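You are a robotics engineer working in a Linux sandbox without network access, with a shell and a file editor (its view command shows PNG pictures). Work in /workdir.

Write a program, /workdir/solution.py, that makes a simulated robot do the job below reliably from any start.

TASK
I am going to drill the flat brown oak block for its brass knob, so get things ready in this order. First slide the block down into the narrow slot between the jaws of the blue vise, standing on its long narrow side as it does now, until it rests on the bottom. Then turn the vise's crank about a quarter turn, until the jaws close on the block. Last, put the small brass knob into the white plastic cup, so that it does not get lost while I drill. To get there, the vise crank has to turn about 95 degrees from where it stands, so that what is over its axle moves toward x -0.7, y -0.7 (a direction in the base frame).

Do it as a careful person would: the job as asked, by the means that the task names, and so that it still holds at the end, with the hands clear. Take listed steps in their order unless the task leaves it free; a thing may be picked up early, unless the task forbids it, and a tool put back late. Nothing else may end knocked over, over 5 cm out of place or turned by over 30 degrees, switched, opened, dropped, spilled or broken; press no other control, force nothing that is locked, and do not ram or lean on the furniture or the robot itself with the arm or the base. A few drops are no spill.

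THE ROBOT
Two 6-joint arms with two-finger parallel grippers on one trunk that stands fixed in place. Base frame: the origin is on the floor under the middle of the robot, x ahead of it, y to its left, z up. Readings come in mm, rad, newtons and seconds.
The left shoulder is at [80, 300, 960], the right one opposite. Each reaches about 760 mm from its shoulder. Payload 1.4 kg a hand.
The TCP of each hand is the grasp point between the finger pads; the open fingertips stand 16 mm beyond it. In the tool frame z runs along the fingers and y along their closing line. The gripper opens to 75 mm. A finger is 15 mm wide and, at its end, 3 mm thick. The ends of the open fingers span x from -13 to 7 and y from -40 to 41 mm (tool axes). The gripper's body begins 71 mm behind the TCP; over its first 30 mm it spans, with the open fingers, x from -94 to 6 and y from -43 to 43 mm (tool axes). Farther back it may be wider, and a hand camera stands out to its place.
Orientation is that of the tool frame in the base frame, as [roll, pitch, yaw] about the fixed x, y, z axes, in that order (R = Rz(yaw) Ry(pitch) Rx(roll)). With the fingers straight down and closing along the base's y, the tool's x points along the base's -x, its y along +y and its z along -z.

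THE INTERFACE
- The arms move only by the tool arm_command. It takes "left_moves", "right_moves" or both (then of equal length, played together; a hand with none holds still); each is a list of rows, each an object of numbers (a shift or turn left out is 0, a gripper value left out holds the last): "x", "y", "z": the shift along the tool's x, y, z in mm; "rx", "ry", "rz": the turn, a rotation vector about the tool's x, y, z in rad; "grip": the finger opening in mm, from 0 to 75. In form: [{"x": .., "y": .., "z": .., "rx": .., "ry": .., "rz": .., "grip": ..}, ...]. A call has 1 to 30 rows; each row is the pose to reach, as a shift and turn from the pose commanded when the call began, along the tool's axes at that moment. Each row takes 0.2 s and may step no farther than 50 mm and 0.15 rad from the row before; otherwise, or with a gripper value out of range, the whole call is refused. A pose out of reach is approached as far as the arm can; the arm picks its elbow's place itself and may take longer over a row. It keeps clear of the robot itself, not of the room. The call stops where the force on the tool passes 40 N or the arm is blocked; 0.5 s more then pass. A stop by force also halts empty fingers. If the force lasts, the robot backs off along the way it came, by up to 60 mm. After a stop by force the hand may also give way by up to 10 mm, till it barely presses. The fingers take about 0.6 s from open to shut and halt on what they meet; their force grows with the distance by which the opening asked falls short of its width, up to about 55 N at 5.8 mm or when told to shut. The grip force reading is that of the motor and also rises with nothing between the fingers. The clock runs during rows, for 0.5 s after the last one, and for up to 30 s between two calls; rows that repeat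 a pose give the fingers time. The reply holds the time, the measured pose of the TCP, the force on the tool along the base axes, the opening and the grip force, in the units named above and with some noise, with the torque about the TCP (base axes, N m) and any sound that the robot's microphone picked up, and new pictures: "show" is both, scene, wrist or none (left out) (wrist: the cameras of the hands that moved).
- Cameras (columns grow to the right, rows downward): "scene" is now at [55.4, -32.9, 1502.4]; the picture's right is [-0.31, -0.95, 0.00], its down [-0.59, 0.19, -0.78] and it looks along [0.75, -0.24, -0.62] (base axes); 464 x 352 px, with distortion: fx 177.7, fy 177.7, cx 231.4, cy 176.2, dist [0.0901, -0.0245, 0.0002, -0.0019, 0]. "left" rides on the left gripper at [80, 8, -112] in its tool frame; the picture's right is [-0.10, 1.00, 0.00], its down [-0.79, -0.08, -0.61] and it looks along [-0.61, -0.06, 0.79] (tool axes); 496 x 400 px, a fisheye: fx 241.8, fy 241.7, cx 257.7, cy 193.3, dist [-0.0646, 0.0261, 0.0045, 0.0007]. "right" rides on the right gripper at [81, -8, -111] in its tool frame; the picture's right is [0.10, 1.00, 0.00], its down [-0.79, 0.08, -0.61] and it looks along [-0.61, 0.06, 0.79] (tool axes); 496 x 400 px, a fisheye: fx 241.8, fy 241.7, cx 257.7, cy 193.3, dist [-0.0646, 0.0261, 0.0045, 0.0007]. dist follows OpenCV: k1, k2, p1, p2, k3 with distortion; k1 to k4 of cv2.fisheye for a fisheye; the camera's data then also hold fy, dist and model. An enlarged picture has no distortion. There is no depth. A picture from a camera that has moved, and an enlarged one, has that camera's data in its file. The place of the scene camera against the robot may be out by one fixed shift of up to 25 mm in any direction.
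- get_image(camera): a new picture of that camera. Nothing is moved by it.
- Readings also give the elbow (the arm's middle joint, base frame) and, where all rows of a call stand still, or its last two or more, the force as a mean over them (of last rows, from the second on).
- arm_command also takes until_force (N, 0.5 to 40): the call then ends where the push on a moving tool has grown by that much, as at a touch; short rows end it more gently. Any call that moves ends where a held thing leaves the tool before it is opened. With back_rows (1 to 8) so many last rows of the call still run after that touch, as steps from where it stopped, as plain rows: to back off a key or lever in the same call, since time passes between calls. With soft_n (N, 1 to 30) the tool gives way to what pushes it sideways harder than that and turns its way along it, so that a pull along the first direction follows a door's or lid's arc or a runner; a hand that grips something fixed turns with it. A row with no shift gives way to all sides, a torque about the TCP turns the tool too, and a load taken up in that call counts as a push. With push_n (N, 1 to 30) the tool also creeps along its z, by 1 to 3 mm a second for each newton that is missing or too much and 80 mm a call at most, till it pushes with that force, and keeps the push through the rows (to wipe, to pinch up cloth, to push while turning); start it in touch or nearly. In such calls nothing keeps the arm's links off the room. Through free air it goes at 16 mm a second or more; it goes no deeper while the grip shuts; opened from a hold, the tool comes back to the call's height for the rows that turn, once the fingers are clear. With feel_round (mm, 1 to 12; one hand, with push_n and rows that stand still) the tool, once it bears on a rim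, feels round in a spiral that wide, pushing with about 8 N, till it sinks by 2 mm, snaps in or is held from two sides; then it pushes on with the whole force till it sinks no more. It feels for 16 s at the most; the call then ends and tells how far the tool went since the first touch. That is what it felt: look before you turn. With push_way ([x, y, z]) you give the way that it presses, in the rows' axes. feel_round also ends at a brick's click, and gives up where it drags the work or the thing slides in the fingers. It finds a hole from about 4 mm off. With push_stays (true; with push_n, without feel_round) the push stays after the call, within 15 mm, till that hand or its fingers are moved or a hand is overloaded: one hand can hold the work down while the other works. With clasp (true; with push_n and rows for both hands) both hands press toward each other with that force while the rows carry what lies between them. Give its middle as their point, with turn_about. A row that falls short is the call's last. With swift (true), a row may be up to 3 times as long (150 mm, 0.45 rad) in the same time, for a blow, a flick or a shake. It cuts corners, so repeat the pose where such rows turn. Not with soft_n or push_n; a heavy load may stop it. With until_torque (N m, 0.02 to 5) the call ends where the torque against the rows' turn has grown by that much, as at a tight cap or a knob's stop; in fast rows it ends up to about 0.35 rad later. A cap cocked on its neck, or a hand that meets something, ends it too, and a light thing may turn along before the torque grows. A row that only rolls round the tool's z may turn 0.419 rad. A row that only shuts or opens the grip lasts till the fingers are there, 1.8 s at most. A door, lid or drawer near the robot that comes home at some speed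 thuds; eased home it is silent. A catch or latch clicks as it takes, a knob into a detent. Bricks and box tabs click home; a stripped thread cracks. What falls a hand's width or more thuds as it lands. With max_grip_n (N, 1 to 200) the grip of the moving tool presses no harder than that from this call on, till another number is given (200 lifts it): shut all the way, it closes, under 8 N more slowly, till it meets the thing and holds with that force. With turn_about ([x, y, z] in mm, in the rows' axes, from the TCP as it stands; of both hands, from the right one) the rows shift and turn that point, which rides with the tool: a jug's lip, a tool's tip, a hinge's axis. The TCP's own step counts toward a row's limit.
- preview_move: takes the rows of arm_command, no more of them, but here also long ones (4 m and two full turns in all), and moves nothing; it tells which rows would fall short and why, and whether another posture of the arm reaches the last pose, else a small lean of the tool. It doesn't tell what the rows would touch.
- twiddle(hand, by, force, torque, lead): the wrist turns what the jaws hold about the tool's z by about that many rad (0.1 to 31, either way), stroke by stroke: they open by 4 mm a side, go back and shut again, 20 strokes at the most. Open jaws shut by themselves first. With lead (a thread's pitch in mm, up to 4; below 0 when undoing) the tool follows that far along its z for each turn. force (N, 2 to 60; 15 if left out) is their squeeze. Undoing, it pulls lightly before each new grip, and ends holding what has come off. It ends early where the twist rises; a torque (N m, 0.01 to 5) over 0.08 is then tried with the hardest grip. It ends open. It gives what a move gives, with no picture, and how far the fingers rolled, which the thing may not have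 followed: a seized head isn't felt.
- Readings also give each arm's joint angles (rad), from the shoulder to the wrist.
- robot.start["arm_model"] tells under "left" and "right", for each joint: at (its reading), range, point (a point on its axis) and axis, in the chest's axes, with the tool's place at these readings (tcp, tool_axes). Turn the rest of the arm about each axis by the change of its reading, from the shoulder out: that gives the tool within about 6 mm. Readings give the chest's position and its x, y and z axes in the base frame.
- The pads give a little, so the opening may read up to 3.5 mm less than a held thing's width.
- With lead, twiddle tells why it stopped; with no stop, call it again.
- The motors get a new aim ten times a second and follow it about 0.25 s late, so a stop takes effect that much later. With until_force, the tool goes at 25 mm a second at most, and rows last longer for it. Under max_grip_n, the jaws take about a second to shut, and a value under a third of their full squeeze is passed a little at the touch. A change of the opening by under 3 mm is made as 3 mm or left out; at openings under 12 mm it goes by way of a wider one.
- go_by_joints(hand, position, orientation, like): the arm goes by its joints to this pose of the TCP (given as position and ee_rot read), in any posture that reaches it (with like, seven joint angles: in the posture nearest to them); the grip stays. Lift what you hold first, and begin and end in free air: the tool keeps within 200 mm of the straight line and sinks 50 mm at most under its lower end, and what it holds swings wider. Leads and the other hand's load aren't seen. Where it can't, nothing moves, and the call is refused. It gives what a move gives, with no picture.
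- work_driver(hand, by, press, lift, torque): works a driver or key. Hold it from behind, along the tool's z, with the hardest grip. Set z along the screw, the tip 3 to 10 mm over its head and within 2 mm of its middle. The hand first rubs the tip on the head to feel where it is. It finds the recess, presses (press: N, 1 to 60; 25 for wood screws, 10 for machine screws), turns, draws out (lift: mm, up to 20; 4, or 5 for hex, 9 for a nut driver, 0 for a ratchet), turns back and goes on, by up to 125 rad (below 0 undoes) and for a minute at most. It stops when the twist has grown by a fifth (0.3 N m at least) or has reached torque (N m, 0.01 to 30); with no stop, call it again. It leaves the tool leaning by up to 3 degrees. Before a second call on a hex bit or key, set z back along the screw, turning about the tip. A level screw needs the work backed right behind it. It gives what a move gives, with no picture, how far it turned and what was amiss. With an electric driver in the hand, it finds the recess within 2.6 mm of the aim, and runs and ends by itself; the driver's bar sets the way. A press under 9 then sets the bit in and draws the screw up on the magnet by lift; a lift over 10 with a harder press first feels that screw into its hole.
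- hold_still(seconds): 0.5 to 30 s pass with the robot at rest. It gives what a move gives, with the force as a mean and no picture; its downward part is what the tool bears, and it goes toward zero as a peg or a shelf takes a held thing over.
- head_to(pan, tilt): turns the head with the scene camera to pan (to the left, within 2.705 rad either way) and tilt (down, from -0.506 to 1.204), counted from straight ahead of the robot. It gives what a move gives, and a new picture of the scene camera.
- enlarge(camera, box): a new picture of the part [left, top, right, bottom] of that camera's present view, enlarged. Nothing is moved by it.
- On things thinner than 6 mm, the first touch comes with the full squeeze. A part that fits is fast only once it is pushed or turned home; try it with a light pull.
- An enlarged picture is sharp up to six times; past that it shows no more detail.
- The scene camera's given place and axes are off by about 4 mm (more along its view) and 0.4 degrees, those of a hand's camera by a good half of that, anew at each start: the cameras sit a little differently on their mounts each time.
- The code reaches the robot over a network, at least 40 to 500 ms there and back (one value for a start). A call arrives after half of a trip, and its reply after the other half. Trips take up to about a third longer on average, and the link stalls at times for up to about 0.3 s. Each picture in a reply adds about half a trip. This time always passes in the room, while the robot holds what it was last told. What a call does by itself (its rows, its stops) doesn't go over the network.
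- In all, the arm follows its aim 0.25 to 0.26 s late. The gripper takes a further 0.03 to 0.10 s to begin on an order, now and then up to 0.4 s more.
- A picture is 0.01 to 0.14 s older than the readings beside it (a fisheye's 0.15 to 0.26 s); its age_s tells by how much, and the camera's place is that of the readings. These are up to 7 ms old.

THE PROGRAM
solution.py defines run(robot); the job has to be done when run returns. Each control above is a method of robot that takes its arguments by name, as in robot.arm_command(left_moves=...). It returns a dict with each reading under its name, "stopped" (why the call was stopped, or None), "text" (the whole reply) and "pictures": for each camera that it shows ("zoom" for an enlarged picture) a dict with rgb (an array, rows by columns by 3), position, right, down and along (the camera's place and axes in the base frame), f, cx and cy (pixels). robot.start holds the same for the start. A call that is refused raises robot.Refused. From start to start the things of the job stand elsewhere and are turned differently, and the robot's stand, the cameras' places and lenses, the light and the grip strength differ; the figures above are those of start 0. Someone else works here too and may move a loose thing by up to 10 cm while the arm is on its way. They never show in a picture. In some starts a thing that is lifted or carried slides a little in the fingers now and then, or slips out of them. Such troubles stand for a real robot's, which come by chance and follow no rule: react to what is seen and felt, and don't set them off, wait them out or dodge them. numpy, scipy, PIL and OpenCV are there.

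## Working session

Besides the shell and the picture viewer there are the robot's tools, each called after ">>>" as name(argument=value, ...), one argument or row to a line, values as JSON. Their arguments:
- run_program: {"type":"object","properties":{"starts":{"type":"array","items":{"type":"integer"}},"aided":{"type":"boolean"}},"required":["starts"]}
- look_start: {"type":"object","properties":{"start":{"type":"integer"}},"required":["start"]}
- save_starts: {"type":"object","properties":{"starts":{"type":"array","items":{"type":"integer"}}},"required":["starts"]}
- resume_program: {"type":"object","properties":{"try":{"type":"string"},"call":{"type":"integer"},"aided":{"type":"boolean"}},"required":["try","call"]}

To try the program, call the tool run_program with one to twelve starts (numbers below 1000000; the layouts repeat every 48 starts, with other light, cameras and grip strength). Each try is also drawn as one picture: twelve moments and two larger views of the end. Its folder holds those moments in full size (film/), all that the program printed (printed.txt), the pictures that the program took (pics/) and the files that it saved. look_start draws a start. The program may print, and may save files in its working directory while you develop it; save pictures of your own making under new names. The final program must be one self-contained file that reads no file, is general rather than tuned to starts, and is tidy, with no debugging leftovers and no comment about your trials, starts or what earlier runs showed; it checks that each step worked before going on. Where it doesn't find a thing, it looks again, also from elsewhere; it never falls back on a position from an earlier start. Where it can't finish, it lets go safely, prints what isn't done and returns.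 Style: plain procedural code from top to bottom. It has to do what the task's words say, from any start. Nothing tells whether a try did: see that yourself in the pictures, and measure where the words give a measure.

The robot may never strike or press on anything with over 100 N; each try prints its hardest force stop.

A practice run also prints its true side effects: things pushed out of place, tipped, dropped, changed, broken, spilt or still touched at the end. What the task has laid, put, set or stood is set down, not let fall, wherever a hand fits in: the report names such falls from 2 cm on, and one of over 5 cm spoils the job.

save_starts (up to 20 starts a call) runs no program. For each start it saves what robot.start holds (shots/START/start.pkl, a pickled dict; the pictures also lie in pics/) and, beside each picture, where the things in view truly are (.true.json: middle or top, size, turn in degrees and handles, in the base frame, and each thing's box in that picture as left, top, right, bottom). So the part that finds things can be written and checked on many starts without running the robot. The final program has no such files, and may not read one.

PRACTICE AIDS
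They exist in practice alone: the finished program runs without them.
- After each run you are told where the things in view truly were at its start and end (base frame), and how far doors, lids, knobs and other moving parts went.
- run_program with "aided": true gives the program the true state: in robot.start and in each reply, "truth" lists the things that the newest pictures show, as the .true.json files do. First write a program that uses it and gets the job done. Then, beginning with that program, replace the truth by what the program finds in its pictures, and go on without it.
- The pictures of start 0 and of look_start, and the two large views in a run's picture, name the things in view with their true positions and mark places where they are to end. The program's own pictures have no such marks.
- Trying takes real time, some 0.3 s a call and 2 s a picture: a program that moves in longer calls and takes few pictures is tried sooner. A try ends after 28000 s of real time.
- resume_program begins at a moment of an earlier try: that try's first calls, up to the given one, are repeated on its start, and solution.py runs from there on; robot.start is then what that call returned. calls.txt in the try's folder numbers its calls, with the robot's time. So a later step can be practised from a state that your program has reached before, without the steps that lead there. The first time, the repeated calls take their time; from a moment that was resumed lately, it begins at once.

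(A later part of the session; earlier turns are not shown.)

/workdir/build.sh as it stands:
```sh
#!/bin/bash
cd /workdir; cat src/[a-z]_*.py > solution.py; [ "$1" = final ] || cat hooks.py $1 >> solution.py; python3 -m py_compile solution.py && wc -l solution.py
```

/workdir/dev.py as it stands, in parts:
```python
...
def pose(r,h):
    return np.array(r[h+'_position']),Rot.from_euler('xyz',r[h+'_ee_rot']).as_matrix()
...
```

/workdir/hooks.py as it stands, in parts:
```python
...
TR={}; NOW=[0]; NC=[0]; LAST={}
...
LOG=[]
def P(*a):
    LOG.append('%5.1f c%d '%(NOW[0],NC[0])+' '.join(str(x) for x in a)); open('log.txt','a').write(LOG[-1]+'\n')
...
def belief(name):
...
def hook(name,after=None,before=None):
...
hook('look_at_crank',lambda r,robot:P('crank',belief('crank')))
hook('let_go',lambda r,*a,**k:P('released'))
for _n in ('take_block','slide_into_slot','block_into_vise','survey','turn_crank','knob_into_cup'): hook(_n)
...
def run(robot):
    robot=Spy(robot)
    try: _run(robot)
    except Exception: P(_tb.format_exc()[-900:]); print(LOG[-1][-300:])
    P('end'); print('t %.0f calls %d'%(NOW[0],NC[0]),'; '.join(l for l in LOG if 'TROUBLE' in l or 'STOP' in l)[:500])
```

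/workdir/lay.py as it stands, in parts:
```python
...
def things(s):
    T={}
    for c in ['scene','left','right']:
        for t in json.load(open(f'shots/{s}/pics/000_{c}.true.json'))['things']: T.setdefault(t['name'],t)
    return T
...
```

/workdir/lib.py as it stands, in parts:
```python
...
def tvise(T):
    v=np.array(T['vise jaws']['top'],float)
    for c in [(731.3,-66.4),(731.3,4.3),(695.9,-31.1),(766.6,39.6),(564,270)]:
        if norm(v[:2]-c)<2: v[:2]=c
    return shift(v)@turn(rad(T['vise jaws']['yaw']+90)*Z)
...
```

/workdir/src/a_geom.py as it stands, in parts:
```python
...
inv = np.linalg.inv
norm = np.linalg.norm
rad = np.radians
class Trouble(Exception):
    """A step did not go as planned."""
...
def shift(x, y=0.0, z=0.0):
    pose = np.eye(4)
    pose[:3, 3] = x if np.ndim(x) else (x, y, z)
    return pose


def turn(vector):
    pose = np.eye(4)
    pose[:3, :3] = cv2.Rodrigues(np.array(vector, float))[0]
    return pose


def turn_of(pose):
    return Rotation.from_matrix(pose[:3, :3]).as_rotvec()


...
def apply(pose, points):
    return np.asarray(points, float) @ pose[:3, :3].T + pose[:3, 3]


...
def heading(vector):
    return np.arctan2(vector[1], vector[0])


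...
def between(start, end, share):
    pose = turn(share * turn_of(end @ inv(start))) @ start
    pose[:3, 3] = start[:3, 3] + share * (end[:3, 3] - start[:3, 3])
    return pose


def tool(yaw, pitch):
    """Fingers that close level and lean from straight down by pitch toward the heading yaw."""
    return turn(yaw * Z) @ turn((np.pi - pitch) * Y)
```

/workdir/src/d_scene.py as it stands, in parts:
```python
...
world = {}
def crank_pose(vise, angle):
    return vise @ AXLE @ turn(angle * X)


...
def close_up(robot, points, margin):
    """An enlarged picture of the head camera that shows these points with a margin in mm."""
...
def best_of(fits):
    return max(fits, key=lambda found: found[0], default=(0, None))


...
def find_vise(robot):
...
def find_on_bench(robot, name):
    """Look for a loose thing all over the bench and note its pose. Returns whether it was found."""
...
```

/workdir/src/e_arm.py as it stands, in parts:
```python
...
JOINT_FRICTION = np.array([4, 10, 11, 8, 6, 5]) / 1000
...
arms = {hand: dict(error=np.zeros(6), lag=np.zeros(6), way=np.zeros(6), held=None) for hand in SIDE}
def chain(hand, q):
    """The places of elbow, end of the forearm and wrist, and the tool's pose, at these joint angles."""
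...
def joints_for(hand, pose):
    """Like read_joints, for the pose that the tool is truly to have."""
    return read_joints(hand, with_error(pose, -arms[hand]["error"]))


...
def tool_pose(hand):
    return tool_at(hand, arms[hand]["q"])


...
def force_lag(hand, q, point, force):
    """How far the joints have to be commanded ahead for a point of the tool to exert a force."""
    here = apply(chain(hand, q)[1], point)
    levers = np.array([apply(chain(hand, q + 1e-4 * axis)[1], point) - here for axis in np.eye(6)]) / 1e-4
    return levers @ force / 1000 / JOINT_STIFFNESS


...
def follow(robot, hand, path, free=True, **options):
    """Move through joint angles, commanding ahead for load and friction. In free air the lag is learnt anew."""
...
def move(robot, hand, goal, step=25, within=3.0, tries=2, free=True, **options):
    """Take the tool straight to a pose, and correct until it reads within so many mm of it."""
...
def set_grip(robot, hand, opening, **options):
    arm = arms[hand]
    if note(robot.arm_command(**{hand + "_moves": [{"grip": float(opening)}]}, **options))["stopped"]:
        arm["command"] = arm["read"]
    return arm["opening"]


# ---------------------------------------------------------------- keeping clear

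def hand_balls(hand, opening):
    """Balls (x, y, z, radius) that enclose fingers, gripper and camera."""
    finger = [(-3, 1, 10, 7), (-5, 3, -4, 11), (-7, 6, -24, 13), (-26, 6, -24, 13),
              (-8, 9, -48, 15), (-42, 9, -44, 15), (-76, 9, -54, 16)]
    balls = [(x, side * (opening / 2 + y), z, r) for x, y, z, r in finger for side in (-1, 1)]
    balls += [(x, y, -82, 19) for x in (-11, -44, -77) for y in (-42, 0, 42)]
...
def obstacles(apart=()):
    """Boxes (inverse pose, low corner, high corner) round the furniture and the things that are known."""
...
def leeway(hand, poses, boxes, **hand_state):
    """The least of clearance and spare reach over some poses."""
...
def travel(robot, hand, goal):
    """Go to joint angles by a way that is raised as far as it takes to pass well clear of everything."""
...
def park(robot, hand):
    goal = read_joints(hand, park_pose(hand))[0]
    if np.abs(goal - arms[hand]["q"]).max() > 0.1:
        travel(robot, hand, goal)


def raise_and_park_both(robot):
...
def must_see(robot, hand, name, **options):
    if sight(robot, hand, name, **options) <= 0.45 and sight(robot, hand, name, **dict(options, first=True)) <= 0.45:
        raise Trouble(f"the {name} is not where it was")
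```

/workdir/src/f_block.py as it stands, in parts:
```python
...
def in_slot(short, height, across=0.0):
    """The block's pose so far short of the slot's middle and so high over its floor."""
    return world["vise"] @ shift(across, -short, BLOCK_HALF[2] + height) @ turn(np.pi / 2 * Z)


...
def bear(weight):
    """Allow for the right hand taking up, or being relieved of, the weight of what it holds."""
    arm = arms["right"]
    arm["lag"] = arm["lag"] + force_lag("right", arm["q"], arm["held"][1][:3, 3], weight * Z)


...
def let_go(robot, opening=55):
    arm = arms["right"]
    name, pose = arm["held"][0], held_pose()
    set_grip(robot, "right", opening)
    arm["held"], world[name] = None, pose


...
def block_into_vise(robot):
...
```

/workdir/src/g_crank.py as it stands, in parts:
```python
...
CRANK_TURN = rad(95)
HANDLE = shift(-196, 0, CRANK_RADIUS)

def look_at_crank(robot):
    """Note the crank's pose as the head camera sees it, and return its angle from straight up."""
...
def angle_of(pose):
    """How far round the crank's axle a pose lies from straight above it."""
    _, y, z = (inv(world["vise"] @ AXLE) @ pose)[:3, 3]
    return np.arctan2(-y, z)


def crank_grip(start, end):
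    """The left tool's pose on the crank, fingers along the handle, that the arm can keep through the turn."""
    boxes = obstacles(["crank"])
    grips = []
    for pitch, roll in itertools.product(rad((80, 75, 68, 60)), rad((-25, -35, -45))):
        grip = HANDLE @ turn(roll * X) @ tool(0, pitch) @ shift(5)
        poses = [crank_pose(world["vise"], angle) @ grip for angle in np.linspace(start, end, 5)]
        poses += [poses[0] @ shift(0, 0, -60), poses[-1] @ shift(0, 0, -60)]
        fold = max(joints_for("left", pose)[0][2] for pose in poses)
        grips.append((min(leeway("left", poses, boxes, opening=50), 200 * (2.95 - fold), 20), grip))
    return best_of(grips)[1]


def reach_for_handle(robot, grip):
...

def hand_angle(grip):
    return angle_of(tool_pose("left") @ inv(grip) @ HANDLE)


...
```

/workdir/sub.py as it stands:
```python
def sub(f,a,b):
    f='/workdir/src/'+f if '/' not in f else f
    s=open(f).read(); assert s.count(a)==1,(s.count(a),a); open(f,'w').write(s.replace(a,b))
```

```bash
cd /workdir && cat > e21.py <<'E'

def _run(robot):
    raise_and_park_both(robot); find_vise(robot); look_at_crank(robot)
    g0=HANDLE@turn(rad(-35)*X)@tool(0,rad(75)); reach_for_handle(robot,g0)
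    set_grip(robot,'left',0,max_grip_n=200)
    grip=inv(crank_pose(world['vise'],angle_of(tool_pose('left'))))@tool_pose('left')
    close_up(robot,world['vise'][:3,3],200); f0=np.zeros(3); a=0
    def go(a0,a1,f0,f1,n):
        path=[]
        for k in np.arange(1,n+1)/n:
            crank=crank_pose(world['vise'],rad(a0+k*(a1-a0))); q=joints_for('left',crank@grip)[0]
            path.append(q+force_lag('left',q,(0,0,0),crank[:3,:3]@(f0+k*(f1-f0))))
        follow(robot,'left',path,free=False)
    try:
      for pull in (24,18,12):
        for s in (1,-1):
          out=[]; f=np.array([-s*pull,-s*4,0]); go(a,a,f0,f,8); f0=f; last=None; Fs=[]
          try:
            for b in (np.arange(3,97,3) if s>0 else np.arange(93,2,-3)):
              go(a,b,f,f,3); a=b; c,j=TR['vise crank']['now'],TR['vise jaw']['now']
              if j!=last: out.append('%.0f:%.0f'%(c,10*j))
              last=j; Fs.append(world['vise'][:3,0]@arms['left']['force'])
              if j>2: raise Trouble('chatter')
          finally: open('res.txt','a').write('pull %d way %d F %.0f end %.0f: '%(pull,s,np.mean(Fs or [0]),TR['vise crank']['now'])+' '.join(out)+'\n')
      go(a,a,f0,0*f0,8)
    except Trouble as e: open('res.txt','a').write(str(e)[:90]+'\n')
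    set_grip(robot,'left',50)
E
./build.sh e21.py
```

```text
1149 solution.py
```

>>> run_program(
  starts=[9,0,10],
  aided=true,
)

```text
start 9: the program ran to its end; ended at 75 s after 57 calls; force stops 0; side effects: none; picture: runs/025_start9/film.png
truly, at the start (base frame, mm): oak block middle [630.0, -124.0, 917.0], turned 5.0 degrees; vise jaws top [731.0, 4.0, 958.0], turned -135.0 degrees; vise crank middle [625.0, 111.0, 960.0], turned to 0.0 degrees (shut 0.0, open 360.0); cabinet knob middle [566.0, -303.0, 893.0], turned 139.0 degrees; oil measuring cup middle [739.0, -220.0, 930.0], turned 46.0 degrees; drive sprocket middle [482.0, -409.0, 886.0], turned 45.0 degrees; drive sprocket middle [383.0, -508.0, 886.0], turned 45.0 degrees; rag cabinet top drawer middle [631.0, -349.0, 713.0], slid to -0.0 (shut 0.0, open 392.0); valve cover middle [532.0, -600.0, 902.0], turned 45.0 degrees; vise jaw middle [700.0, 36.0, 968.0], slid to 0.0 (shut 0.0, open 42.0)
truly, at the end (base frame, mm): oak block middle [630.0, -124.0, 917.0], turned 5.0 degrees; vise crank middle [605.0, 89.0, 925.0], turned to 99.0 degrees (shut 0.0, open 360.0); cabinet knob middle [566.0, -303.0, 893.0], turned 139.0 degrees; oil measuring cup middle [739.0, -220.0, 930.0], turned 46.0 degrees; vise jaw middle [701.0, 35.0, 968.0], slid to 1.3 (shut 0.0, open 42.0); drive sprocket middle [383.0, -508.0, 886.0], turned 45.0 degrees; drive sprocket middle [482.0, -409.0, 886.0], turned 45.0 degrees; valve cover middle [532.0, -600.0, 902.0], turned 45.0 degrees; sponge middle [887.0, -80.0, 896.0]; washer heat dial middle [-1.0, -748.0, 800.0], turned to -0.0 degrees (shut 0.0, open 80.0)
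truly, parts that move: vise crank turns from 0 (shut) to 360 (open) degrees: 0 at the start, -0.2 to 99 on the way, 99 at the end; rag cabinet top drawer slides from 0 (shut) to 392 (open) mm: -0 at the start, -0 to -0 on the way, -0 at the end; vise jaw slides from 0 (shut) to 42 (open) mm: 0 at the start, 0 to 1.3 on the way, 1.3 at the end; washer heat dial turns from 0 (shut) to 80 (open) degrees: -0 at the start, -0 to -0 on the way, -0 at the end
t 75 calls 57  74.1 c56 STOP stopped in row 9 (left hand): the arm was blocked (hand on something outside); the commanded pose is now the m

start 0: the program ran to its end; ended at 44 s after 36 calls; force stops 0; side effects: none; picture: runs/025_start0/film.png
truly, at the start (base frame, mm): oak block middle [625.0, -195.0, 917.0], turned -123.0 degrees; vise jaws top [731.0, -66.0, 958.0], turned -135.0 degrees; vise crank middle [625.0, 40.0, 960.0], turned to 0.0 degrees (shut 0.0, open 360.0); cabinet knob middle [595.0, -343.0, 893.0], turned 73.0 degrees; oil measuring cup middle [728.0, -378.0, 930.0], turned 27.0 degrees; drive sprocket middle [508.0, -454.0, 886.0], turned 45.0 degrees; drive sprocket middle [409.0, -553.0, 886.0], turned 45.0 degrees; rag cabinet top drawer middle [631.0, -419.0, 713.0], slid to -0.0 (shut 0.0, open 392.0); valve cover middle [557.0, -645.0, 902.0], turned 45.0 degrees; vise jaw middle [700.0, -35.0, 968.0], slid to 0.0 (shut 0.0, open 42.0)
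truly, at the end (base frame, mm): oak block middle [625.0, -195.0, 917.0], turned -123.0 degrees; vise crank middle [607.0, 21.0, 945.0], turned to 58.8 degrees (shut 0.0, open 360.0); cabinet knob middle [595.0, -343.0, 893.0], turned 73.0 degrees; oil measuring cup middle [728.0, -378.0, 930.0], turned 27.0 degrees; vise jaw middle [700.0, -35.0, 968.0], slid to 0.7 (shut 0.0, open 42.0); drive sprocket middle [409.0, -553.0, 886.0], turned 45.0 degrees; drive sprocket middle [508.0, -454.0, 886.0], turned 45.0 degrees; valve cover middle [557.0, -645.0, 902.0], turned 45.0 degrees; sponge middle [887.0, -151.0, 896.0]; washer heat dial middle [-1.0, -819.0, 800.0], turned to -0.0 degrees (shut 0.0, open 80.0)
truly, parts that move: vise crank turns from 0 (shut) to 360 (open) degrees: 0 at the start, -0.1 to 58.8 on the way, 58.8 at the end; rag cabinet top drawer slides from 0 (shut) to 392 (open) mm: -0 at the start, -0 to -0 on the way, -0 at the end; vise jaw slides from 0 (shut) to 42 (open) mm: 0 at the start, 0 to 0.7 on the way, 0.7 at the end; washer heat dial turns from 0 (shut) to 80 (open) degrees: -0 at the start, -0 to -0 on the way, -0 at the end
t 44 calls 36  43.3 c35 STOP stopped in row 3 (left hand): the arm was blocked (hand on something outside); the commanded pose is now the m

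start 10: the program ran to its end; ended at 63 s after 55 calls; force stops 0; side effects: none; picture: runs/025_start10/film.png
truly, at the start (base frame, mm): oak block middle [604.0, -157.0, 917.0], turned -156.0 degrees; vise jaws top [767.0, 40.0, 958.0], turned -135.0 degrees; vise crank middle [660.0, 146.0, 960.0], turned to 0.0 degrees (shut 0.0, open 360.0); cabinet knob middle [508.0, -267.0, 893.0], turned -23.0 degrees; oil measuring cup middle [663.0, -372.0, 930.0], turned -85.0 degrees; drive sprocket middle [436.0, -455.0, 886.0], turned 45.0 degrees; drive sprocket middle [337.0, -554.0, 886.0], turned 45.0 degrees; valve cover middle [486.0, -646.0, 902.0], turned 45.0 degrees; rag cabinet top drawer middle [667.0, -313.0, 713.0], slid to -0.0 (shut 0.0, open 392.0); vise jaw middle [735.0, 71.0, 968.0], slid to 0.0 (shut 0.0, open 42.0)
truly, at the end (base frame, mm): oak block middle [604.0, -157.0, 917.0], turned -156.0 degrees; vise crank middle [640.0, 124.0, 924.0], turned to 101.4 degrees (shut 0.0, open 360.0); cabinet knob middle [508.0, -267.0, 893.0], turned -23.0 degrees; oil measuring cup middle [663.0, -372.0, 930.0], turned -85.0 degrees; vise jaw middle [736.0, 70.0, 968.0], slid to 1.6 (shut 0.0, open 42.0); drive sprocket middle [337.0, -554.0, 886.0], turned 45.0 degrees; drive sprocket middle [436.0, -455.0, 886.0], turned 45.0 degrees; valve cover middle [486.0, -646.0, 902.0], turned 45.0 degrees; washer heat dial middle [34.0, -713.0, 800.0], turned to -0.0 degrees (shut 0.0, open 80.0); sponge middle [922.0, -45.0, 896.0]
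truly, parts that move: vise crank turns from 0 (shut) to 360 (open) degrees: 0 at the start, 0 to 103.8 on the way, 101.4 at the end; rag cabinet top drawer slides from 0 (shut) to 392 (open) mm: -0 at the start, -0 to -0 on the way, -0 at the end; vise jaw slides from 0 (shut) to 42 (open) mm: 0 at the start, 0 to 1.7 on the way, 1.6 at the end; washer heat dial turns from 0 (shut) to 80 (open) degrees: -0 at the start, -0 to -0 on the way, -0 at the end
t 63 calls 55  61.8 c54 STOP stopped in row 3 (left hand): the arm was blocked (hand on something outside); the commanded pose is now the m
```

```bash
cd /workdir; tail -n 20 runs/025_*/res.txt
```

```text
==> runs/025_start0/res.txt <==
pull 24 way 1 F 22 end 59: 3:-0 26:1 30:2 35:3 40:2 43:4 49:5
stopped in row 3 (left hand): the arm was blocked (hand on something outside); the command

==> runs/025_start10/res.txt <==
pull 24 way 1 F 24 end 104: 3:-0 26:1 32:2 40:3 48:4 51:5 58:6 74:7 80:8 89:9 101:10
pull 24 way -1 F 0 end 101: 
stopped in row 3 (left hand): the arm was blocked (hand on something outside); the command

==> runs/025_start9/res.txt <==
pull 24 way 1 F 24 end 98: 3:-0 29:1 35:2 41:3 47:4 54:5 69:6 74:7 84:8 92:9 98:10
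stopped in row 9 (left hand): the arm was blocked (hand on something outside); the command
```

```bash
cd /workdir && cat > e21.py <<'E'

def _run(robot):
    raise_and_park_both(robot); find_vise(robot); look_at_crank(robot)
    g0=HANDLE@turn(rad(-35)*X)@tool(0,rad(75)); reach_for_handle(robot,g0)
    set_grip(robot,'left',0,max_grip_n=200); arm=arms['left']; lag=arm['lag']
    grip=inv(crank_pose(world['vise'],angle_of(tool_pose('left'))))@tool_pose('left')
    close_up(robot,world['vise'][:3,3],200); out=[]; devs=[]
    def go(a0,a1,f0,f1,n):
        path=[]
        for k in np.arange(1,n+1)/n:
            crank=crank_pose(world['vise'],rad(a0+k*(a1-a0))); q=joints_for('left',crank@grip)[0]
            path.append(q+force_lag('left',q,(0,0,0),crank[:3,:3]@(f0+k*(f1-f0))))
        prev=arm['read']
        try: follow(robot,'left',path,free=False); devs.append((norm((arm['command']-arm['read'])[:3,3]),norm(turn_of(inv(arm['command'])@arm['read']))))
        except Trouble as e:
            arm['lag']=lag; d=inv(chain('left',path[-1]+lag+JOINT_FRICTION*0)[1])@prev
            out.append('[%s r%s/%d prevdev %.0f %.2f]'%('blk' if 'blocked' in str(e) else str(e)[30:80],str(e)[15:17],n,*(devs[-1] if devs else (0,0))))
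            if 'blocked' not in str(e): raise
            return False
        return True
    a=0
    try:
      for pull in (20,16,13):
        for s in (1,-1):
          del out[:],devs[:]; f=np.array([-pull,-s*4,0]); go(a,a,0*f,f,6); last=None; Fs=[]
          try:
            for b in (np.arange(6,97,6) if s>0 else np.arange(90,2,-6)):
              if not go(a,b,f,f,5): go(b,b,0*f,f,6)
              a=b; c,j=TR['vise crank']['now'],TR['vise jaw']['now']
              out.append('%.0f:%.0f'%(c,10*j)); Fs.append(world['vise'][:3,0]@arms['left']['force'])
              if j>2: raise Trouble('chatter')
            go(a,a,f,0*f,6); out.append('rel %.0f:%.0f read %.0f n %.1f'%(TR['vise crank']['now'],10*TR['vise jaw']['now'],np.degrees(angle_of(tool_pose('left'))),(inv(world['vise'])@tool_pose('left'))[0,3]))
          finally: open('res.txt','a').write('pull %d way %d F %.0f dev %.0f %.2f: '%(pull,s,np.mean(Fs or [0]),*np.max(devs or [[0,0]],axis=0))+' '.join(out)+'\n')
    except Trouble as e: open('res.txt','a').write(str(e)[:90]+'\n')
    set_grip(robot,'left',50)
E
./build.sh e21.py
```

```text
1157 solution.py
```

>>> run_program(
  starts=[9,0,3],
  aided=true,
)

```text
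start 9: the program ran to its end; ended at 133 s after 81 calls; force stops 1, the hardest at 117 N; side effects: none; picture: runs/026_start9/film.png
truly, at the start (base frame, mm): oak block middle [630.0, -124.0, 917.0], turned 5.0 degrees; vise jaws top [731.0, 4.0, 958.0], turned -135.0 degrees; vise crank middle [625.0, 111.0, 960.0], turned to 0.0 degrees (shut 0.0, open 360.0); cabinet knob middle [566.0, -303.0, 893.0], turned 139.0 degrees; oil measuring cup middle [739.0, -220.0, 930.0], turned 46.0 degrees; drive sprocket middle [482.0, -409.0, 886.0], turned 45.0 degrees; drive sprocket middle [383.0, -508.0, 886.0], turned 45.0 degrees; rag cabinet top drawer middle [631.0, -349.0, 713.0], slid to -0.0 (shut 0.0, open 392.0); valve cover middle [532.0, -600.0, 902.0], turned 45.0 degrees; vise jaw middle [700.0, 36.0, 968.0], slid to 0.0 (shut 0.0, open 42.0)
truly, at the end (base frame, mm): oak block middle [630.0, -124.0, 917.0], turned 5.0 degrees; vise crank middle [605.0, 91.0, 942.0], turned to 65.8 degrees (shut 0.0, open 360.0); cabinet knob middle [566.0, -303.0, 893.0], turned 139.0 degrees; oil measuring cup middle [739.0, -220.0, 930.0], turned 46.0 degrees; vise jaw middle [700.0, 36.0, 968.0], slid to -0.0 (shut 0.0, open 42.0); drive sprocket middle [383.0, -508.0, 886.0], turned 45.0 degrees; drive sprocket middle [482.0, -409.0, 886.0], turned 45.0 degrees; valve cover middle [532.0, -600.0, 902.0], turned 45.0 degrees; sponge middle [887.0, -80.0, 896.0]; washer heat dial middle [-1.0, -748.0, 800.0], turned to -0.0 degrees (shut 0.0, open 80.0)
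truly, parts that move: vise crank turns from 0 (shut) to 360 (open) degrees: 0 at the start, -0.1 to 103.9 on the way, 65.8 at the end; rag cabinet top drawer slides from 0 (shut) to 392 (open) mm: -0 at the start, -0 to -0 on the way, -0 at the end; vise jaw slides from 0 (shut) to 42 (open) mm: 0 at the start, 0 to 3.7 on the way, -0 at the end; washer heat dial turns from 0 (shut) to 80 (open) degrees: -0 at the start, -0 to -0 on the way, -0 at the end
t 133 calls 81 129.3 c80 STOP stopped in row 5 (left hand): the force on the tool passed its limit at 117 N (the readings are from after the

start 0: the program ran to its end; ended at 125 s after 83 calls; force stops 2, the hardest at 60 N; side effects: none; picture: runs/026_start0/film.png
truly, at the start (base frame, mm): oak block middle [625.0, -195.0, 917.0], turned -123.0 degrees; vise jaws top [731.0, -66.0, 958.0], turned -135.0 degrees; vise crank middle [625.0, 40.0, 960.0], turned to 0.0 degrees (shut 0.0, open 360.0); cabinet knob middle [595.0, -343.0, 893.0], turned 73.0 degrees; oil measuring cup middle [728.0, -378.0, 930.0], turned 27.0 degrees; drive sprocket middle [508.0, -454.0, 886.0], turned 45.0 degrees; drive sprocket middle [409.0, -553.0, 886.0], turned 45.0 degrees; rag cabinet top drawer middle [631.0, -419.0, 713.0], slid to -0.0 (shut 0.0, open 392.0); valve cover middle [557.0, -645.0, 902.0], turned 45.0 degrees; vise jaw middle [700.0, -35.0, 968.0], slid to 0.0 (shut 0.0, open 42.0)
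truly, at the end (base frame, mm): oak block middle [625.0, -195.0, 917.0], turned -123.0 degrees; vise crank middle [604.0, 19.0, 933.0], turned to 84.2 degrees (shut 0.0, open 360.0); cabinet knob middle [595.0, -343.0, 893.0], turned 73.0 degrees; oil measuring cup middle [728.0, -378.0, 930.0], turned 27.0 degrees; vise jaw middle [700.0, -35.0, 968.0], slid to -0.0 (shut 0.0, open 42.0); drive sprocket middle [409.0, -553.0, 886.0], turned 45.0 degrees; drive sprocket middle [508.0, -454.0, 886.0], turned 45.0 degrees; valve cover middle [557.0, -645.0, 902.0], turned 45.0 degrees; sponge middle [887.0, -151.0, 896.0]; washer heat dial middle [-1.0, -819.0, 800.0], turned to -0.0 degrees (shut 0.0, open 80.0)
truly, parts that move: vise crank turns from 0 (shut) to 360 (open) degrees: 0 at the start, -0.2 to 101.1 on the way, 84.2 at the end; rag cabinet top drawer slides from 0 (shut) to 392 (open) mm: -0 at the start, -0 to -0 on the way, -0 at the end; vise jaw slides from 0 (shut) to 42 (open) mm: 0 at the start, 0 to 1.4 on the way, -0 at the end; washer heat dial turns from 0 (shut) to 80 (open) degrees: -0 at the start, -0 to -0 on the way, -0 at the end
t 125 calls 83 101.4 c69 STOP stopped in row 5 (left hand): the arm was blocked (hand on something outside); the commanded pose is now the m; 123.8 c82 STOP stopped in row 5 (left hand): the force on the tool passed its limit at 60 N (the readings are from after the ; 125.1 c83 STOP stopped in row 1 (left hand): the force on the tool passed its limit at 42 N (the readings are from after the

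start 3: the program ran to its end; ended at 58 s after 46 calls; force stops 2, the hardest at 119 N; side effects: none; picture: runs/026_start3/film.png
truly, at the start (base frame, mm): oak block middle [623.0, -139.0, 917.0], turned 31.0 degrees; vise jaws top [696.0, -31.0, 958.0], turned -135.0 degrees; vise crank middle [589.0, 75.0, 960.0], turned to 0.0 degrees (shut 0.0, open 360.0); cabinet knob middle [487.0, -276.0, 893.0], turned -164.0 degrees; oil measuring cup middle [570.0, -327.0, 930.0], turned -152.0 degrees; drive sprocket middle [450.0, -441.0, 886.0], turned 45.0 degrees; drive sprocket middle [351.0, -540.0, 886.0], turned 45.0 degrees; rag cabinet top drawer middle [596.0, -384.0, 713.0], slid to -0.0 (shut 0.0, open 392.0); valve cover middle [500.0, -631.0, 902.0], turned 45.0 degrees; vise jaw middle [664.0, 0.0, 968.0], slid to 0.0 (shut 0.0, open 42.0)
truly, at the end (base frame, mm): oak block middle [623.0, -139.0, 917.0], turned 31.0 degrees; vise crank middle [574.0, 50.0, 923.0], turned to 103.4 degrees (shut 0.0, open 360.0); cabinet knob middle [487.0, -276.0, 893.0], turned -164.0 degrees; oil measuring cup middle [570.0, -327.0, 930.0], turned -152.0 degrees; vise jaw middle [669.0, -4.0, 968.0], slid to 6.8 (shut 0.0, open 42.0); drive sprocket middle [351.0, -540.0, 886.0], turned 45.0 degrees; drive sprocket middle [450.0, -441.0, 886.0], turned 45.0 degrees; valve cover middle [500.0, -631.0, 902.0], turned 45.0 degrees; sponge middle [852.0, -115.0, 896.0]; washer heat dial middle [-37.0, -784.0, 800.0], turned to -0.0 degrees (shut 0.0, open 80.0)
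truly, parts that move: vise crank turns from 0 (shut) to 360 (open) degrees: 0 at the start, 0 to 104.3 on the way, 103.4 at the end; rag cabinet top drawer slides from 0 (shut) to 392 (open) mm: -0 at the start, -0 to -0 on the way, -0 at the end; vise jaw slides from 0 (shut) to 42 (open) mm: 0 at the start, 0 to 6.8 on the way, 6.8 at the end; washer heat dial turns from 0 (shut) to 80 (open) degrees: -0 at the start, -0 to -0 on the way, -0 at the end
t 58 calls 46  56.5 c45 STOP stopped in row 4 (left hand): the force on the tool passed its limit at 97 N (the readings are from after the ;  57.6 c46 STOP stopped in row 1 (left hand): the force on the tool passed its limit at 119 N (the readings are from after the
```

```bash
cd /workdir; tail -n 20 runs/026_*/res.txt
```

```text
==> runs/026_start0/res.txt <==
pull 20 way 1 F 21 dev 117 0.37: 5:-0 12:-0 19:0 27:2 34:2 40:3 47:4 53:5 60:5 66:6 72:7 77:8 83:8 89:9 95:10 101:11 rel 101:12 read 100 n -194.5
pull 20 way -1 F 17 dev 55 0.18: 95:11 90:10 84:9 78:8 71:7 65:7 59:5 53:5 47:4 41:3 35:2 29:2 23:1 16:0 11:-0 rel 11:0 read 12 n -198.0
pull 16 way 1 F 17 dev 102 0.32: 11:-0 17:0 23:2 29:2 35:5 42:2 47:5 54:4 [blk r5 /5 prevdev 86 0.28] 60:6 66:7 72:7 77:8 84:9 89:10 95:10 101:11 rel 101:14 read 100 n -196.4
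pull 16 way -1 F 16 dev 34 0.14: 95:11 89:10 [the force on the tool passed its limit at 60 N (th r5 /5 prevdev 34 0.11]
stopped in row 5 (left hand): the force on the tool passed its limit at 60 N (the readings

==> runs/026_start3/res.txt <==
pull 20 way 1 F 20 dev 98 0.32: 8:-0 14:-0 20:0 27:2 33:3 40:3 47:4 56:5 62:6 68:6 74:7 80:8 86:9 92:10 98:10 104:11 rel 104:14 read 104 n -195.7
pull 20 way -1 F 17 dev 45 0.18: 99:12 [the force on the tool passed its limit at 97 N (th r4 /5 prevdev 44 0.16]
stopped in row 4 (left hand): the force on the tool passed its limit at 97 N (the readings

==> runs/026_start9/res.txt <==
pull 20 way 1 F 20 dev 98 0.32: 7:-0 13:-0 19:0 25:1 32:2 38:3 44:4 52:4 57:5 64:6 70:6 76:7 81:9 87:9 94:10 99:11 rel 99:12 read 97 n -196.2
pull 20 way -1 F 16 dev 49 0.19: 94:11 88:10 82:9 77:8 71:8 64:7 59:6 52:4 46:4 40:3 35:3 29:1 23:0 17:0 12:-0 rel 12:0 read 10 n -198.8
pull 16 way 1 F 16 dev 81 0.26: 12:-0 18:1 25:2 31:1 38:3 44:5 51:5 56:6 63:7 69:7 75:8 81:8 87:10 92:10 98:11 104:12 rel 104:13 read 101 n -198.0
pull 16 way -1 F 16 dev 45 0.17: 99:12 93:11 87:11 [the force on the tool passed its limit at 117 N (t r5 /5 prevdev 45 0.14]
stopped in row 5 (left hand): the force on the tool passed its limit at 117 N (the reading
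```

```bash
cd /workdir && cat e10.py | cut -c1-230; cat runs/016_start9/printed.txt | cut -c1-120 | tail -22
```

```text
KP=np.array([80,80,80,10,10,10.])
def jac(h,q):
    return np.array([(fk(h,q+d*1e-4)[0]-fk(h,q)[0])/1e-4/1000 for d in np.eye(6)]).T
def run(robot):
    gj(robot,'right',[230,-520,1050.],tool(-0.9,0.3))
    gj(robot,'left',[230,520,1050.],tool(0.9,0.3))
    c=robot.head_to(pan=0.,tilt=0.7); T=truth(c); c=c['pictures']['scene']; h='left'
    v=np.array(T['vise jaws']['top']); n=np.array(T['vise crank']['axis']); n/=np.linalg.norm(n); a=np.cross(Z,n)
    P=lambda f,x=-200:v+x*n-28*Z+rot(n,f)@(75*Z)
    Rf=lambda f:rot(n,f-np.radians(25))@tool(np.arctan2(n[1],n[0]),np.radians(68))
    R=Rf(0)
    def show():
        t=truth(zoom(robot,'scene',c,v-80*n,40))
        print('     crank',t['vise crank']['now'],'jaw',t['vise jaw']['now']); return t['vise crank']['now']
    r=gj(robot,h,P(0)-80*R[:,2],R)
    off=np.array([-4,-6,-2.])
    r=settle(robot,h,P(0)+off,R,r=r,n=2)
    r=mv(robot,h,*CMD[h],grip=27,show='wrist'); F=3; g=0;k=0
    for st in [20,20,20,15,15,10,10,10,5,5,5,5]:
        g=g+np.radians(st); q=ik(h,P(g)+off,Rf(g))[0]; t=np.cross(n,rot(n,g)@Z)
        qc=q+jac(h,q).T@(F*t)/KP
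        r=mv(robot,h,*fk(h,qc),step=10); d=pose(r,h)[0]-off-(v-28*Z); f1=np.arctan2(-d@a,d@Z)
        print('     F',F,'aim',round(np.degrees(g)),'read',round(np.degrees(f1),1),'rad',round(np.hypot(d@a,d@Z)),end=''); k=show()
        if r['stopped'] or k>97: break
    r=mv(robot,h,*pose(r,h),grip=45); mv(robot,h,CMD[h][0]-70*CMD[h][1][:,2]); show(); show(); show()
 62.6  l [544 110 954] e [11 15 -4] dq [ 24 -20  11  10 -39  -9] F [8 0 0] w 27.0 0 
     F 3 aim 45 read 63.3 rad 57     crank 51.4 jaw 0.7 block n 1.4 a -3.3 z 37.0 44.0 0
 64.1  l [538 108 941] e [11 17 -3] dq [ 24 -16  14  -1 -47  -4] F [4 2 0] w 27.2 2 
     F 3 aim 55 read 76.8 rad 57     crank 65.8 jaw 4.1 block n 1.4 a -3.3 z 37.0 44.0 0
 65.7  l [534 100 940] e [10 11 10] dq [ 19   5  15   9 -30  -5] F [6 1 2] w 27.0 1 
     F 3 aim 65 read 79.3 rad 66     crank 81.4 jaw 1.2 block n -2.1 a -2.5 z 40.0 45.0 1
 67.2  l [533  99 934] e [10 10 17] dq [ 15  17  16   9 -35  -3] F [1 3 4] w 27.0 2 
     F 3 aim 75 read 85.0 rad 67     crank 95.6 jaw -0.0 block n 0.0 a 8.1 z 39.0 47.0 1
 69.0  l [531  97 932] e [-1 -2 -2] dq [-4 -3 -3  4  5  3] F [0 0 0] w 45.2 0 
 70.4  l [473 126 952] e [ 1 -2 -3] dq [ -2 -13   2   7   5   3] F [ 4 -2 -3] w 45.2 0 
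     crank 100.1 jaw 6.8 block n 3.5 a 1.7 z 42.0 45.0 8
     crank 100.2 jaw 6.6 block n -798.3 a 390.6 z -921.0 121.0 180
     crank 100.2 jaw 1.5 block n -798.3 a 390.6 z -921.0 121.0 180
     crank 100.3 jaw 6.6 block n -798.3 a 390.6 z -921.0 121.0 180
     crank 100.3 jaw 7.6 block n -798.3 a 390.6 z -921.0 121.0 180
     crank 100.4 jaw 1.5 block n -798.3 a 390.6 z -921.0 121.0 180
     crank 100.5 jaw 1.5 block n -798.3 a 390.6 z -921.0 121.0 180
     crank 100.5 jaw 6.6 block n -798.3 a 390.6 z -921.0 121.0 180
     crank 100.6 jaw 6.7 block n -798.3 a 390.6 z -921.0 121.0 180
     crank 100.6 jaw -0.0 block n -798.3 a 390.6 z -921.0 121.0 180
     crank 100.7 jaw -0.0 block n -798.3 a 390.6 z -921.0 121.0 180
     crank 100.8 jaw 6.7 block n -798.3 a 390.6 z -921.0 121.0 180
```

```bash
cd /workdir && python3 - <<'E'
s=open('src/g_crank.py').read(); i=s.index('def hand_angle')
s=s[:i]+'''def crank_rows(grip, angles, pulls, drag):
    """Joint angles that lead the handle through these angles while the hand pulls along it and leans into the drag."""
    rows = []
    for angle, share in zip(angles, pulls):
        crank = crank_pose(world["vise"], angle)
        q = joints_for("left", crank @ grip)[0]
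        rows.append(q + force_lag("left", q, (0, 0, 0), -share * crank[:3, :3] @ (CRANK_PULL, drag, 0)))
    return rows


def wind(robot, grip, goal):
    """Turn the gripped crank. A steady pull takes up the spindle's play, so that the jaw follows without jumping."""
    aim = angle_of(tool_pose("left"))
    way = np.sign(goal - aim)
    follow(robot, "left", crank_rows(grip, [aim] * 6, np.linspace(0, 1, 7)[1:], way * CRANK_DRAG), free=False)
    for _ in range(8):
        rest = way * (goal - angle_of(tool_pose("left")))
        if rest < rad(1.5):
            break
        stride = rest if rest < rad(16) else min(rad(42), rest - rad(10))
        angles = np.linspace(aim, aim + way * stride, int(stride / rad(1.5)) + 2)[1:]
        follow(robot, "left", crank_rows(grip, angles, np.ones(len(angles)), way * CRANK_DRAG), free=False)
        aim = angles[-1]
    angles = np.linspace(aim, angle_of(tool_pose("left")), 16)
    follow(robot, "left", crank_rows(grip, angles, np.linspace(1, 0, 16), way * CRANK_DRAG), free=False)


def nudge(robot, grip, goal):
    """Push a shaking crank on in short steps, with its handle loose between the fingers."""
    aim = angle_of(tool_pose("left"))
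    while aim < goal + rad(10) and angle_of(tool_pose("left")) < goal - rad(8):
        angles = aim + rad(np.arange(1, 7))
        follow(robot, "left", crank_rows(grip, angles, np.zeros(6), 0), free=False)
        aim = angles[-1]


def turn_crank(robot, goal):
    arm = arms["left"]
    reach_for_handle(robot, crank_grip(look_at_crank(robot), goal))
    lag = arm["lag"]
    if not 17 < set_grip(robot, "left", 0, max_grip_n=200) < 25:
        raise Trouble("the fingers did not close on the crank's handle")
    grip = inv(crank_pose(world["vise"], angle_of(tool_pose("left")))) @ tool_pose("left")
    for _ in range(4):
        try:
            wind(robot, grip, goal)
            break
        except Trouble as stop:
            arm["lag"] = lag
            if "blocked" not in str(stop):
                open_fingers(robot, "left", 29)
                nudge(robot, grip, goal)
                break
    open_fingers(robot, "left", 50)
    world["crank"] = crank_pose(world["vise"], angle_of(tool_pose("left")))
    move(robot, "left", shift(-70 * world["vise"][:3, 0]) @ tool_pose("left"), step=12, tries=1)
    park(robot, "left")
    look_at_crank(robot)
'''
s=s.replace("@ tool(0, pitch) @ shift(5)","@ tool(0, pitch)").replace("rad((80, 75, 68, 60)), rad((-25, -35, -45))","rad((75, 68, 60)), rad((-35, -45, -55))").replace("HANDLE = shift","CRANK_PULL, CRANK_DRAG = 24, 3\nHANDLE = shift")
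open('src/g_crank.py','w').write(s)
from sub import sub
sub('e_arm.py','''    return arm["opening"]

''','''    return arm["opening"]


def open_fingers(robot, hand, opening):
    for _ in range(4):
        if set_grip(robot, hand, opening) > opening - 4:
            return
    raise Trouble("the fingers do not open")

''')
sub('f_block.py','''    set_grip(robot, "right", opening)
    arm["held"], world[name]''','''    open_fingers(robot, "right", opening)
    arm["held"], world[name]''')
E
cat > src/h_knob.py <<'E'

# ---------------------------------------------------------------- the knob

KNOB_WEIGHT = 0.8
PINCH = np.array([3, 0, 12])
KNOB_OPENING, CUP_OPENING = 56, 42


def from_shoulder(pose):
    return heading(pose[:3, 3] - (60, -300, 0))


def knob_approach(grip):
    return [shift(0, 0, 70) @ grip @ shift(0, 0, -40), shift(0, 0, 25) @ grip @ shift(0, 0, -15), grip]


def knob_grip():
    """The tool's pose, from the knob's middle, that pinches its thick part: as steep as the arm can reach."""
    knob, boxes = shift(world["knob"][:3, 3]), obstacles(["knob"])
    grips = []
    for askew, pitch in itertools.product(rad((0, 15, -15, 30, -30, 45, -45)), rad((25, 32, 39, 46, 52))):
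        grip = shift(0, 0, -6) @ tool(from_shoulder(knob) + askew, pitch) @ shift(-PINCH)
        poses = [knob @ pose for pose in knob_approach(grip)]
        room = min(leeway("right", poses, boxes, fingers=False),
                   leeway("right", poses, [part[4:] for part in boxes], opening=KNOB_OPENING))
        grips.append((min(room, 22) - 10 * abs(askew) - 5 * pitch, grip))
    rating, grip = best_of(grips)
    if rating < -10:
        raise Trouble("the knob can't be gripped where it is")
    return grip


def take_knob(robot):
    arm, grip = arms["right"], knob_grip()
    far, near, _ = knob_approach(grip)
    set_grip(robot, "right", KNOB_OPENING)
    travel(robot, "right", joints_for("right", shift(world["knob"][:3, 3]) @ far)[0])
    must_see(robot, "right", "knob", first=True)
    move(robot, "right", shift(world["knob"][:3, 3]) @ near)
    must_see(robot, "right", "knob")
    for height in (4, 0):
        move(robot, "right", shift(world["knob"][:3, 3] + height * Z) @ grip, step=8, within=1.5, free=height > 0)
        must_see(robot, "right", "knob")
    if not 15 < set_grip(robot, "right", 0, max_grip_n=200) < 36:
        raise Trouble("the fingers did not close on the knob")
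    arm["held"] = "knob", inv(tool_pose("right")) @ world.pop("knob")
    bear(KNOB_WEIGHT)


def room_in_cup(pose):
    """How far the hand stays from the cup's wall, for a pose from the cup's middle."""
    balls = hand_balls("right", CUP_OPENING)
    x, y, z = apply(pose, balls[:, :3]).T
    wall = np.clip(z, -50, 50)
    return (np.hypot(np.hypot(x, y) - 39 - 0.06 * wall, z - wall) - balls[:, 3]).min()


def cup_entry():
    """The tool's poses, from the cup's middle, over the rim and as deep inside as the hand fits."""
    cup, boxes = shift(world["cup"][:3, 3]), obstacles(["cup"])
    entries = []
    for pitch, ahead in itertools.product(rad(np.arange(20, 91, 5)), (0, 5, 10)):
        lean = turn(from_shoulder(cup) * Z) @ shift(ahead) @ tool(0, pitch) @ shift(-PINCH)
        over = shift(0, 0, 50 + 28) @ lean
        if leeway("right", [cup @ over], boxes) > 8 and room_in_cup(over) > 8:
            inside = list(itertools.takewhile(lambda pose: room_in_cup(pose) > 4, (shift(0, 0, -depth) @ over for depth in range(0, 100, 4))))[-1]
            entries.append((-inside[2, 3] - 0.3 * ahead, (over, inside)))
    if not entries:
        raise Trouble("the cup is out of reach")
    return best_of(entries)[1]


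def check_grip():
    if arms["right"]["opening"] < 12:
        raise Trouble("the held thing left the fingers")


def knob_into_cup(robot):
    if not find_on_bench(robot, "cup"):
        raise Trouble("the cup is not to be seen")
    if not find_on_bench(robot, "knob"):
        raise Trouble("the knob is not to be seen")
    over, inside = cup_entry()
    take_knob(robot)
    move(robot, "right", shift(25 * Z) @ tool_pose("right"), step=8, tries=1)
    start, goal = tool_pose("right"), shift(world["cup"][:3, 3]) @ over
    before = shift(-70 * turn(from_shoulder(goal) * Z)[:3, 0] + 15 * Z) @ goal
    if leeway("right", [between(start, before, share) for share in (0.2, 0.4, 0.6, 0.8)], obstacles(), opening=35) < 20:
        raised = between(start, before, 0)
        raised[:3, :3], raised[2, 3] = before[:3, :3], before[2, 3] + 15
        move(robot, "right", raised, step=18, tries=1)
    move(robot, "right", before, step=18)
    check_grip()
    must_see(robot, "right", "cup", first=True)
    over, inside = cup_entry()
    move(robot, "right", shift(world["cup"][:3, 3]) @ over, step=15, within=2)
    must_see(robot, "right", "cup")
    move(robot, "right", shift(world["cup"][:3, 3]) @ between(over, inside, 0.6), step=8, within=2)
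    move(robot, "right", shift(world["cup"][:3, 3]) @ inside, step=6, tries=1)
    check_grip()
    bear(-KNOB_WEIGHT)
    let_go(robot, CUP_OPENING)
    world.pop("knob")
    move(robot, "right", shift(world["cup"][:3, 3] + 15 * Z) @ over, step=10, tries=1)
    move(robot, "right", before, tries=1)
    park(robot, "right")
E
cat > src/z_run.py <<'E'


def survey(robot):
    find_vise(robot)
    angle = look_at_crank(robot)
    for name in ("cup", "knob"):
        find_on_bench(robot, name)
    return angle


def run(robot):
    raise_and_park_both(robot)
    angle = survey(robot)
    block_into_vise(robot)
    turn_crank(robot, angle + CRANK_TURN)
    knob_into_cup(robot)
E
cat > t7.py <<'E'
from lib import *
from lay import things
for s in range(36):
    T=things(s); world.clear(); V=world['vise']=tvise(T); world['crank']=crank_pose(V,rad(95)); world['block']=in_slot(0,0)
    if 'cabinet knob' not in T: continue
    for n,k in (('knob','cabinet knob'),('cup','oil measuring cup')): world[n]=shift(T[k]['centre'])
    t=time.time()
    try:
        g=knob_grip(); k=world['knob']; ps=[k@p for p in knob_approach(g)]; b=obstacles(['knob'])
        print(s,'pitch %.0f askew %.0f room %.0f %.0f'%(np.degrees(np.arccos(-g[2,2])),np.degrees(heading(g[:3,2])-from_shoulder(k)),leeway('right',ps,b,fingers=False),leeway('right',ps,[p[4:] for p in b],opening=56)),end=' ')
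        o,i=cup_entry(); print('cup pitch %.0f knob below rim %.0f'%(np.degrees(np.arccos(-o[2,2])),50-apply(i,PINCH)[2]),'%.1fs'%(time.time()-t))
    except Trouble as e: print(s,e)
E
python3 t7.py
```

```text
0 pitch 32 askew 0 room 32 32 cup pitch 60 knob below rim 8 0.1s
1 pitch 25 askew 0 room 34 34 cup pitch 55 knob below rim 16 0.1s
2 pitch 25 askew 0 room 78 78 cup pitch 60 knob below rim 12 0.1s
3 pitch 52 askew -0 room 31 27 cup pitch 30 knob below rim 28 0.1s
4 pitch 46 askew 0 room 18 18 cup pitch 55 knob below rim 16 0.1s
5 pitch 25 askew 0 room 34 34 cup pitch 55 knob below rim 12 0.1s
6 pitch 25 askew 0 room 79 80 cup pitch 40 knob below rim 20 0.1s
7 pitch 39 askew 0 room 34 24 cup pitch 40 knob below rim 24 0.1s
8 pitch 52 askew -30 room 37 20 cup pitch 40 knob below rim 24 0.1s
9 pitch 25 askew 0 room 23 23 cup pitch 65 knob below rim 8 0.1s
10 pitch 25 askew -0 room 68 66 cup pitch 55 knob below rim 12 0.1s
11 pitch 32 askew 0 room 47 31 cup pitch 30 knob below rim 28 0.1s
12 pitch 46 askew 0 room 24 29 cup pitch 40 knob below rim 24 0.1s
14 pitch 32 askew 0 room 39 27 cup pitch 30 knob below rim 28 0.1s
15 pitch 25 askew 0 room 54 54 cup pitch 60 knob below rim 12 0.1s
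16 pitch 25 askew 0 room 22 22 cup pitch 20 knob below rim 28 0.1s
17 pitch 25 askew -0 room 78 79 cup pitch 60 knob below rim 12 0.1s
18 pitch 25 askew -0 room 47 47 cup pitch 75 knob below rim 0 0.1s
19 pitch 25 askew 0 room 76 70 cup pitch 45 knob below rim 16 0.1s
20 pitch 25 askew -0 room 33 33 cup pitch 25 knob below rim 28 0.1s
21 pitch 25 askew 0 room 77 77 cup pitch 60 knob below rim 12 0.1s
22 pitch 46 askew -0 room 24 31 cup pitch 40 knob below rim 24 0.1s
23 pitch 46 askew -0 room 31 30 cup pitch 45 knob below rim 20 0.1s
24 pitch 32 askew -0 room 22 22 cup pitch 70 knob below rim 4 0.1s
25 pitch 25 askew 0 room 79 82 cup pitch 45 knob below rim 20 0.1s
26 pitch 32 askew 0 room 46 46 cup pitch 65 knob below rim 8 0.1s
27 pitch 39 askew 0 room 48 34 cup pitch 30 knob below rim 24 0.1s
28 pitch 25 askew 0 room 64 64 cup pitch 60 knob below rim 8 0.1s
29 pitch 25 askew 0 room 27 27 cup pitch 55 knob below rim 12 0.1s
30 pitch 52 askew -45 room 29 14 cup pitch 35 knob below rim 24 0.1s
31 pitch 46 askew 0 room 24 25 cup pitch 45 knob below rim 16 0.1s
32 pitch 25 askew -0 room 22 22 cup pitch 55 knob below rim 16 0.1s
34 pitch 46 askew 30 room 24 25 cup pitch 50 knob below rim 16 0.1s
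35 pitch 25 askew 0 room 74 74 cup pitch 60 knob below rim 8 0.1s
```

```bash
cd /workdir && python3 - <<'E'
from sub import sub
sub('/workdir/hooks.py',"hook('let_go'","""hook('wind',lambda r,robot,grip,goal:P('wound read %.1f'%np.degrees(angle_of(tool_pose('left'))),belief('crank')))
hook('take_knob')
hook('let_go'""")
sub('/workdir/hooks.py',"""P(_tb.format_exc()[-900:]); print(LOG[-1][-300:])""","""P(_tb.format_exc()[-900:]); print('CRASH',LOG[-1][-150:].replace('\\n',' '))""")
sub('/workdir/hooks.py',"""'; '.join(l for l in LOG if 'TROUBLE' in l or 'STOP' in l)[:500]""","""'; '.join(l.replace('stopped in ','').replace('the force on the tool passed its limit at','')[:75] for l in LOG if ('TROUBLE' in l and 'stopped' not in l) or 'STOP' in l)[:500]""")
E
./build.sh
```

```text
1259 solution.py
```

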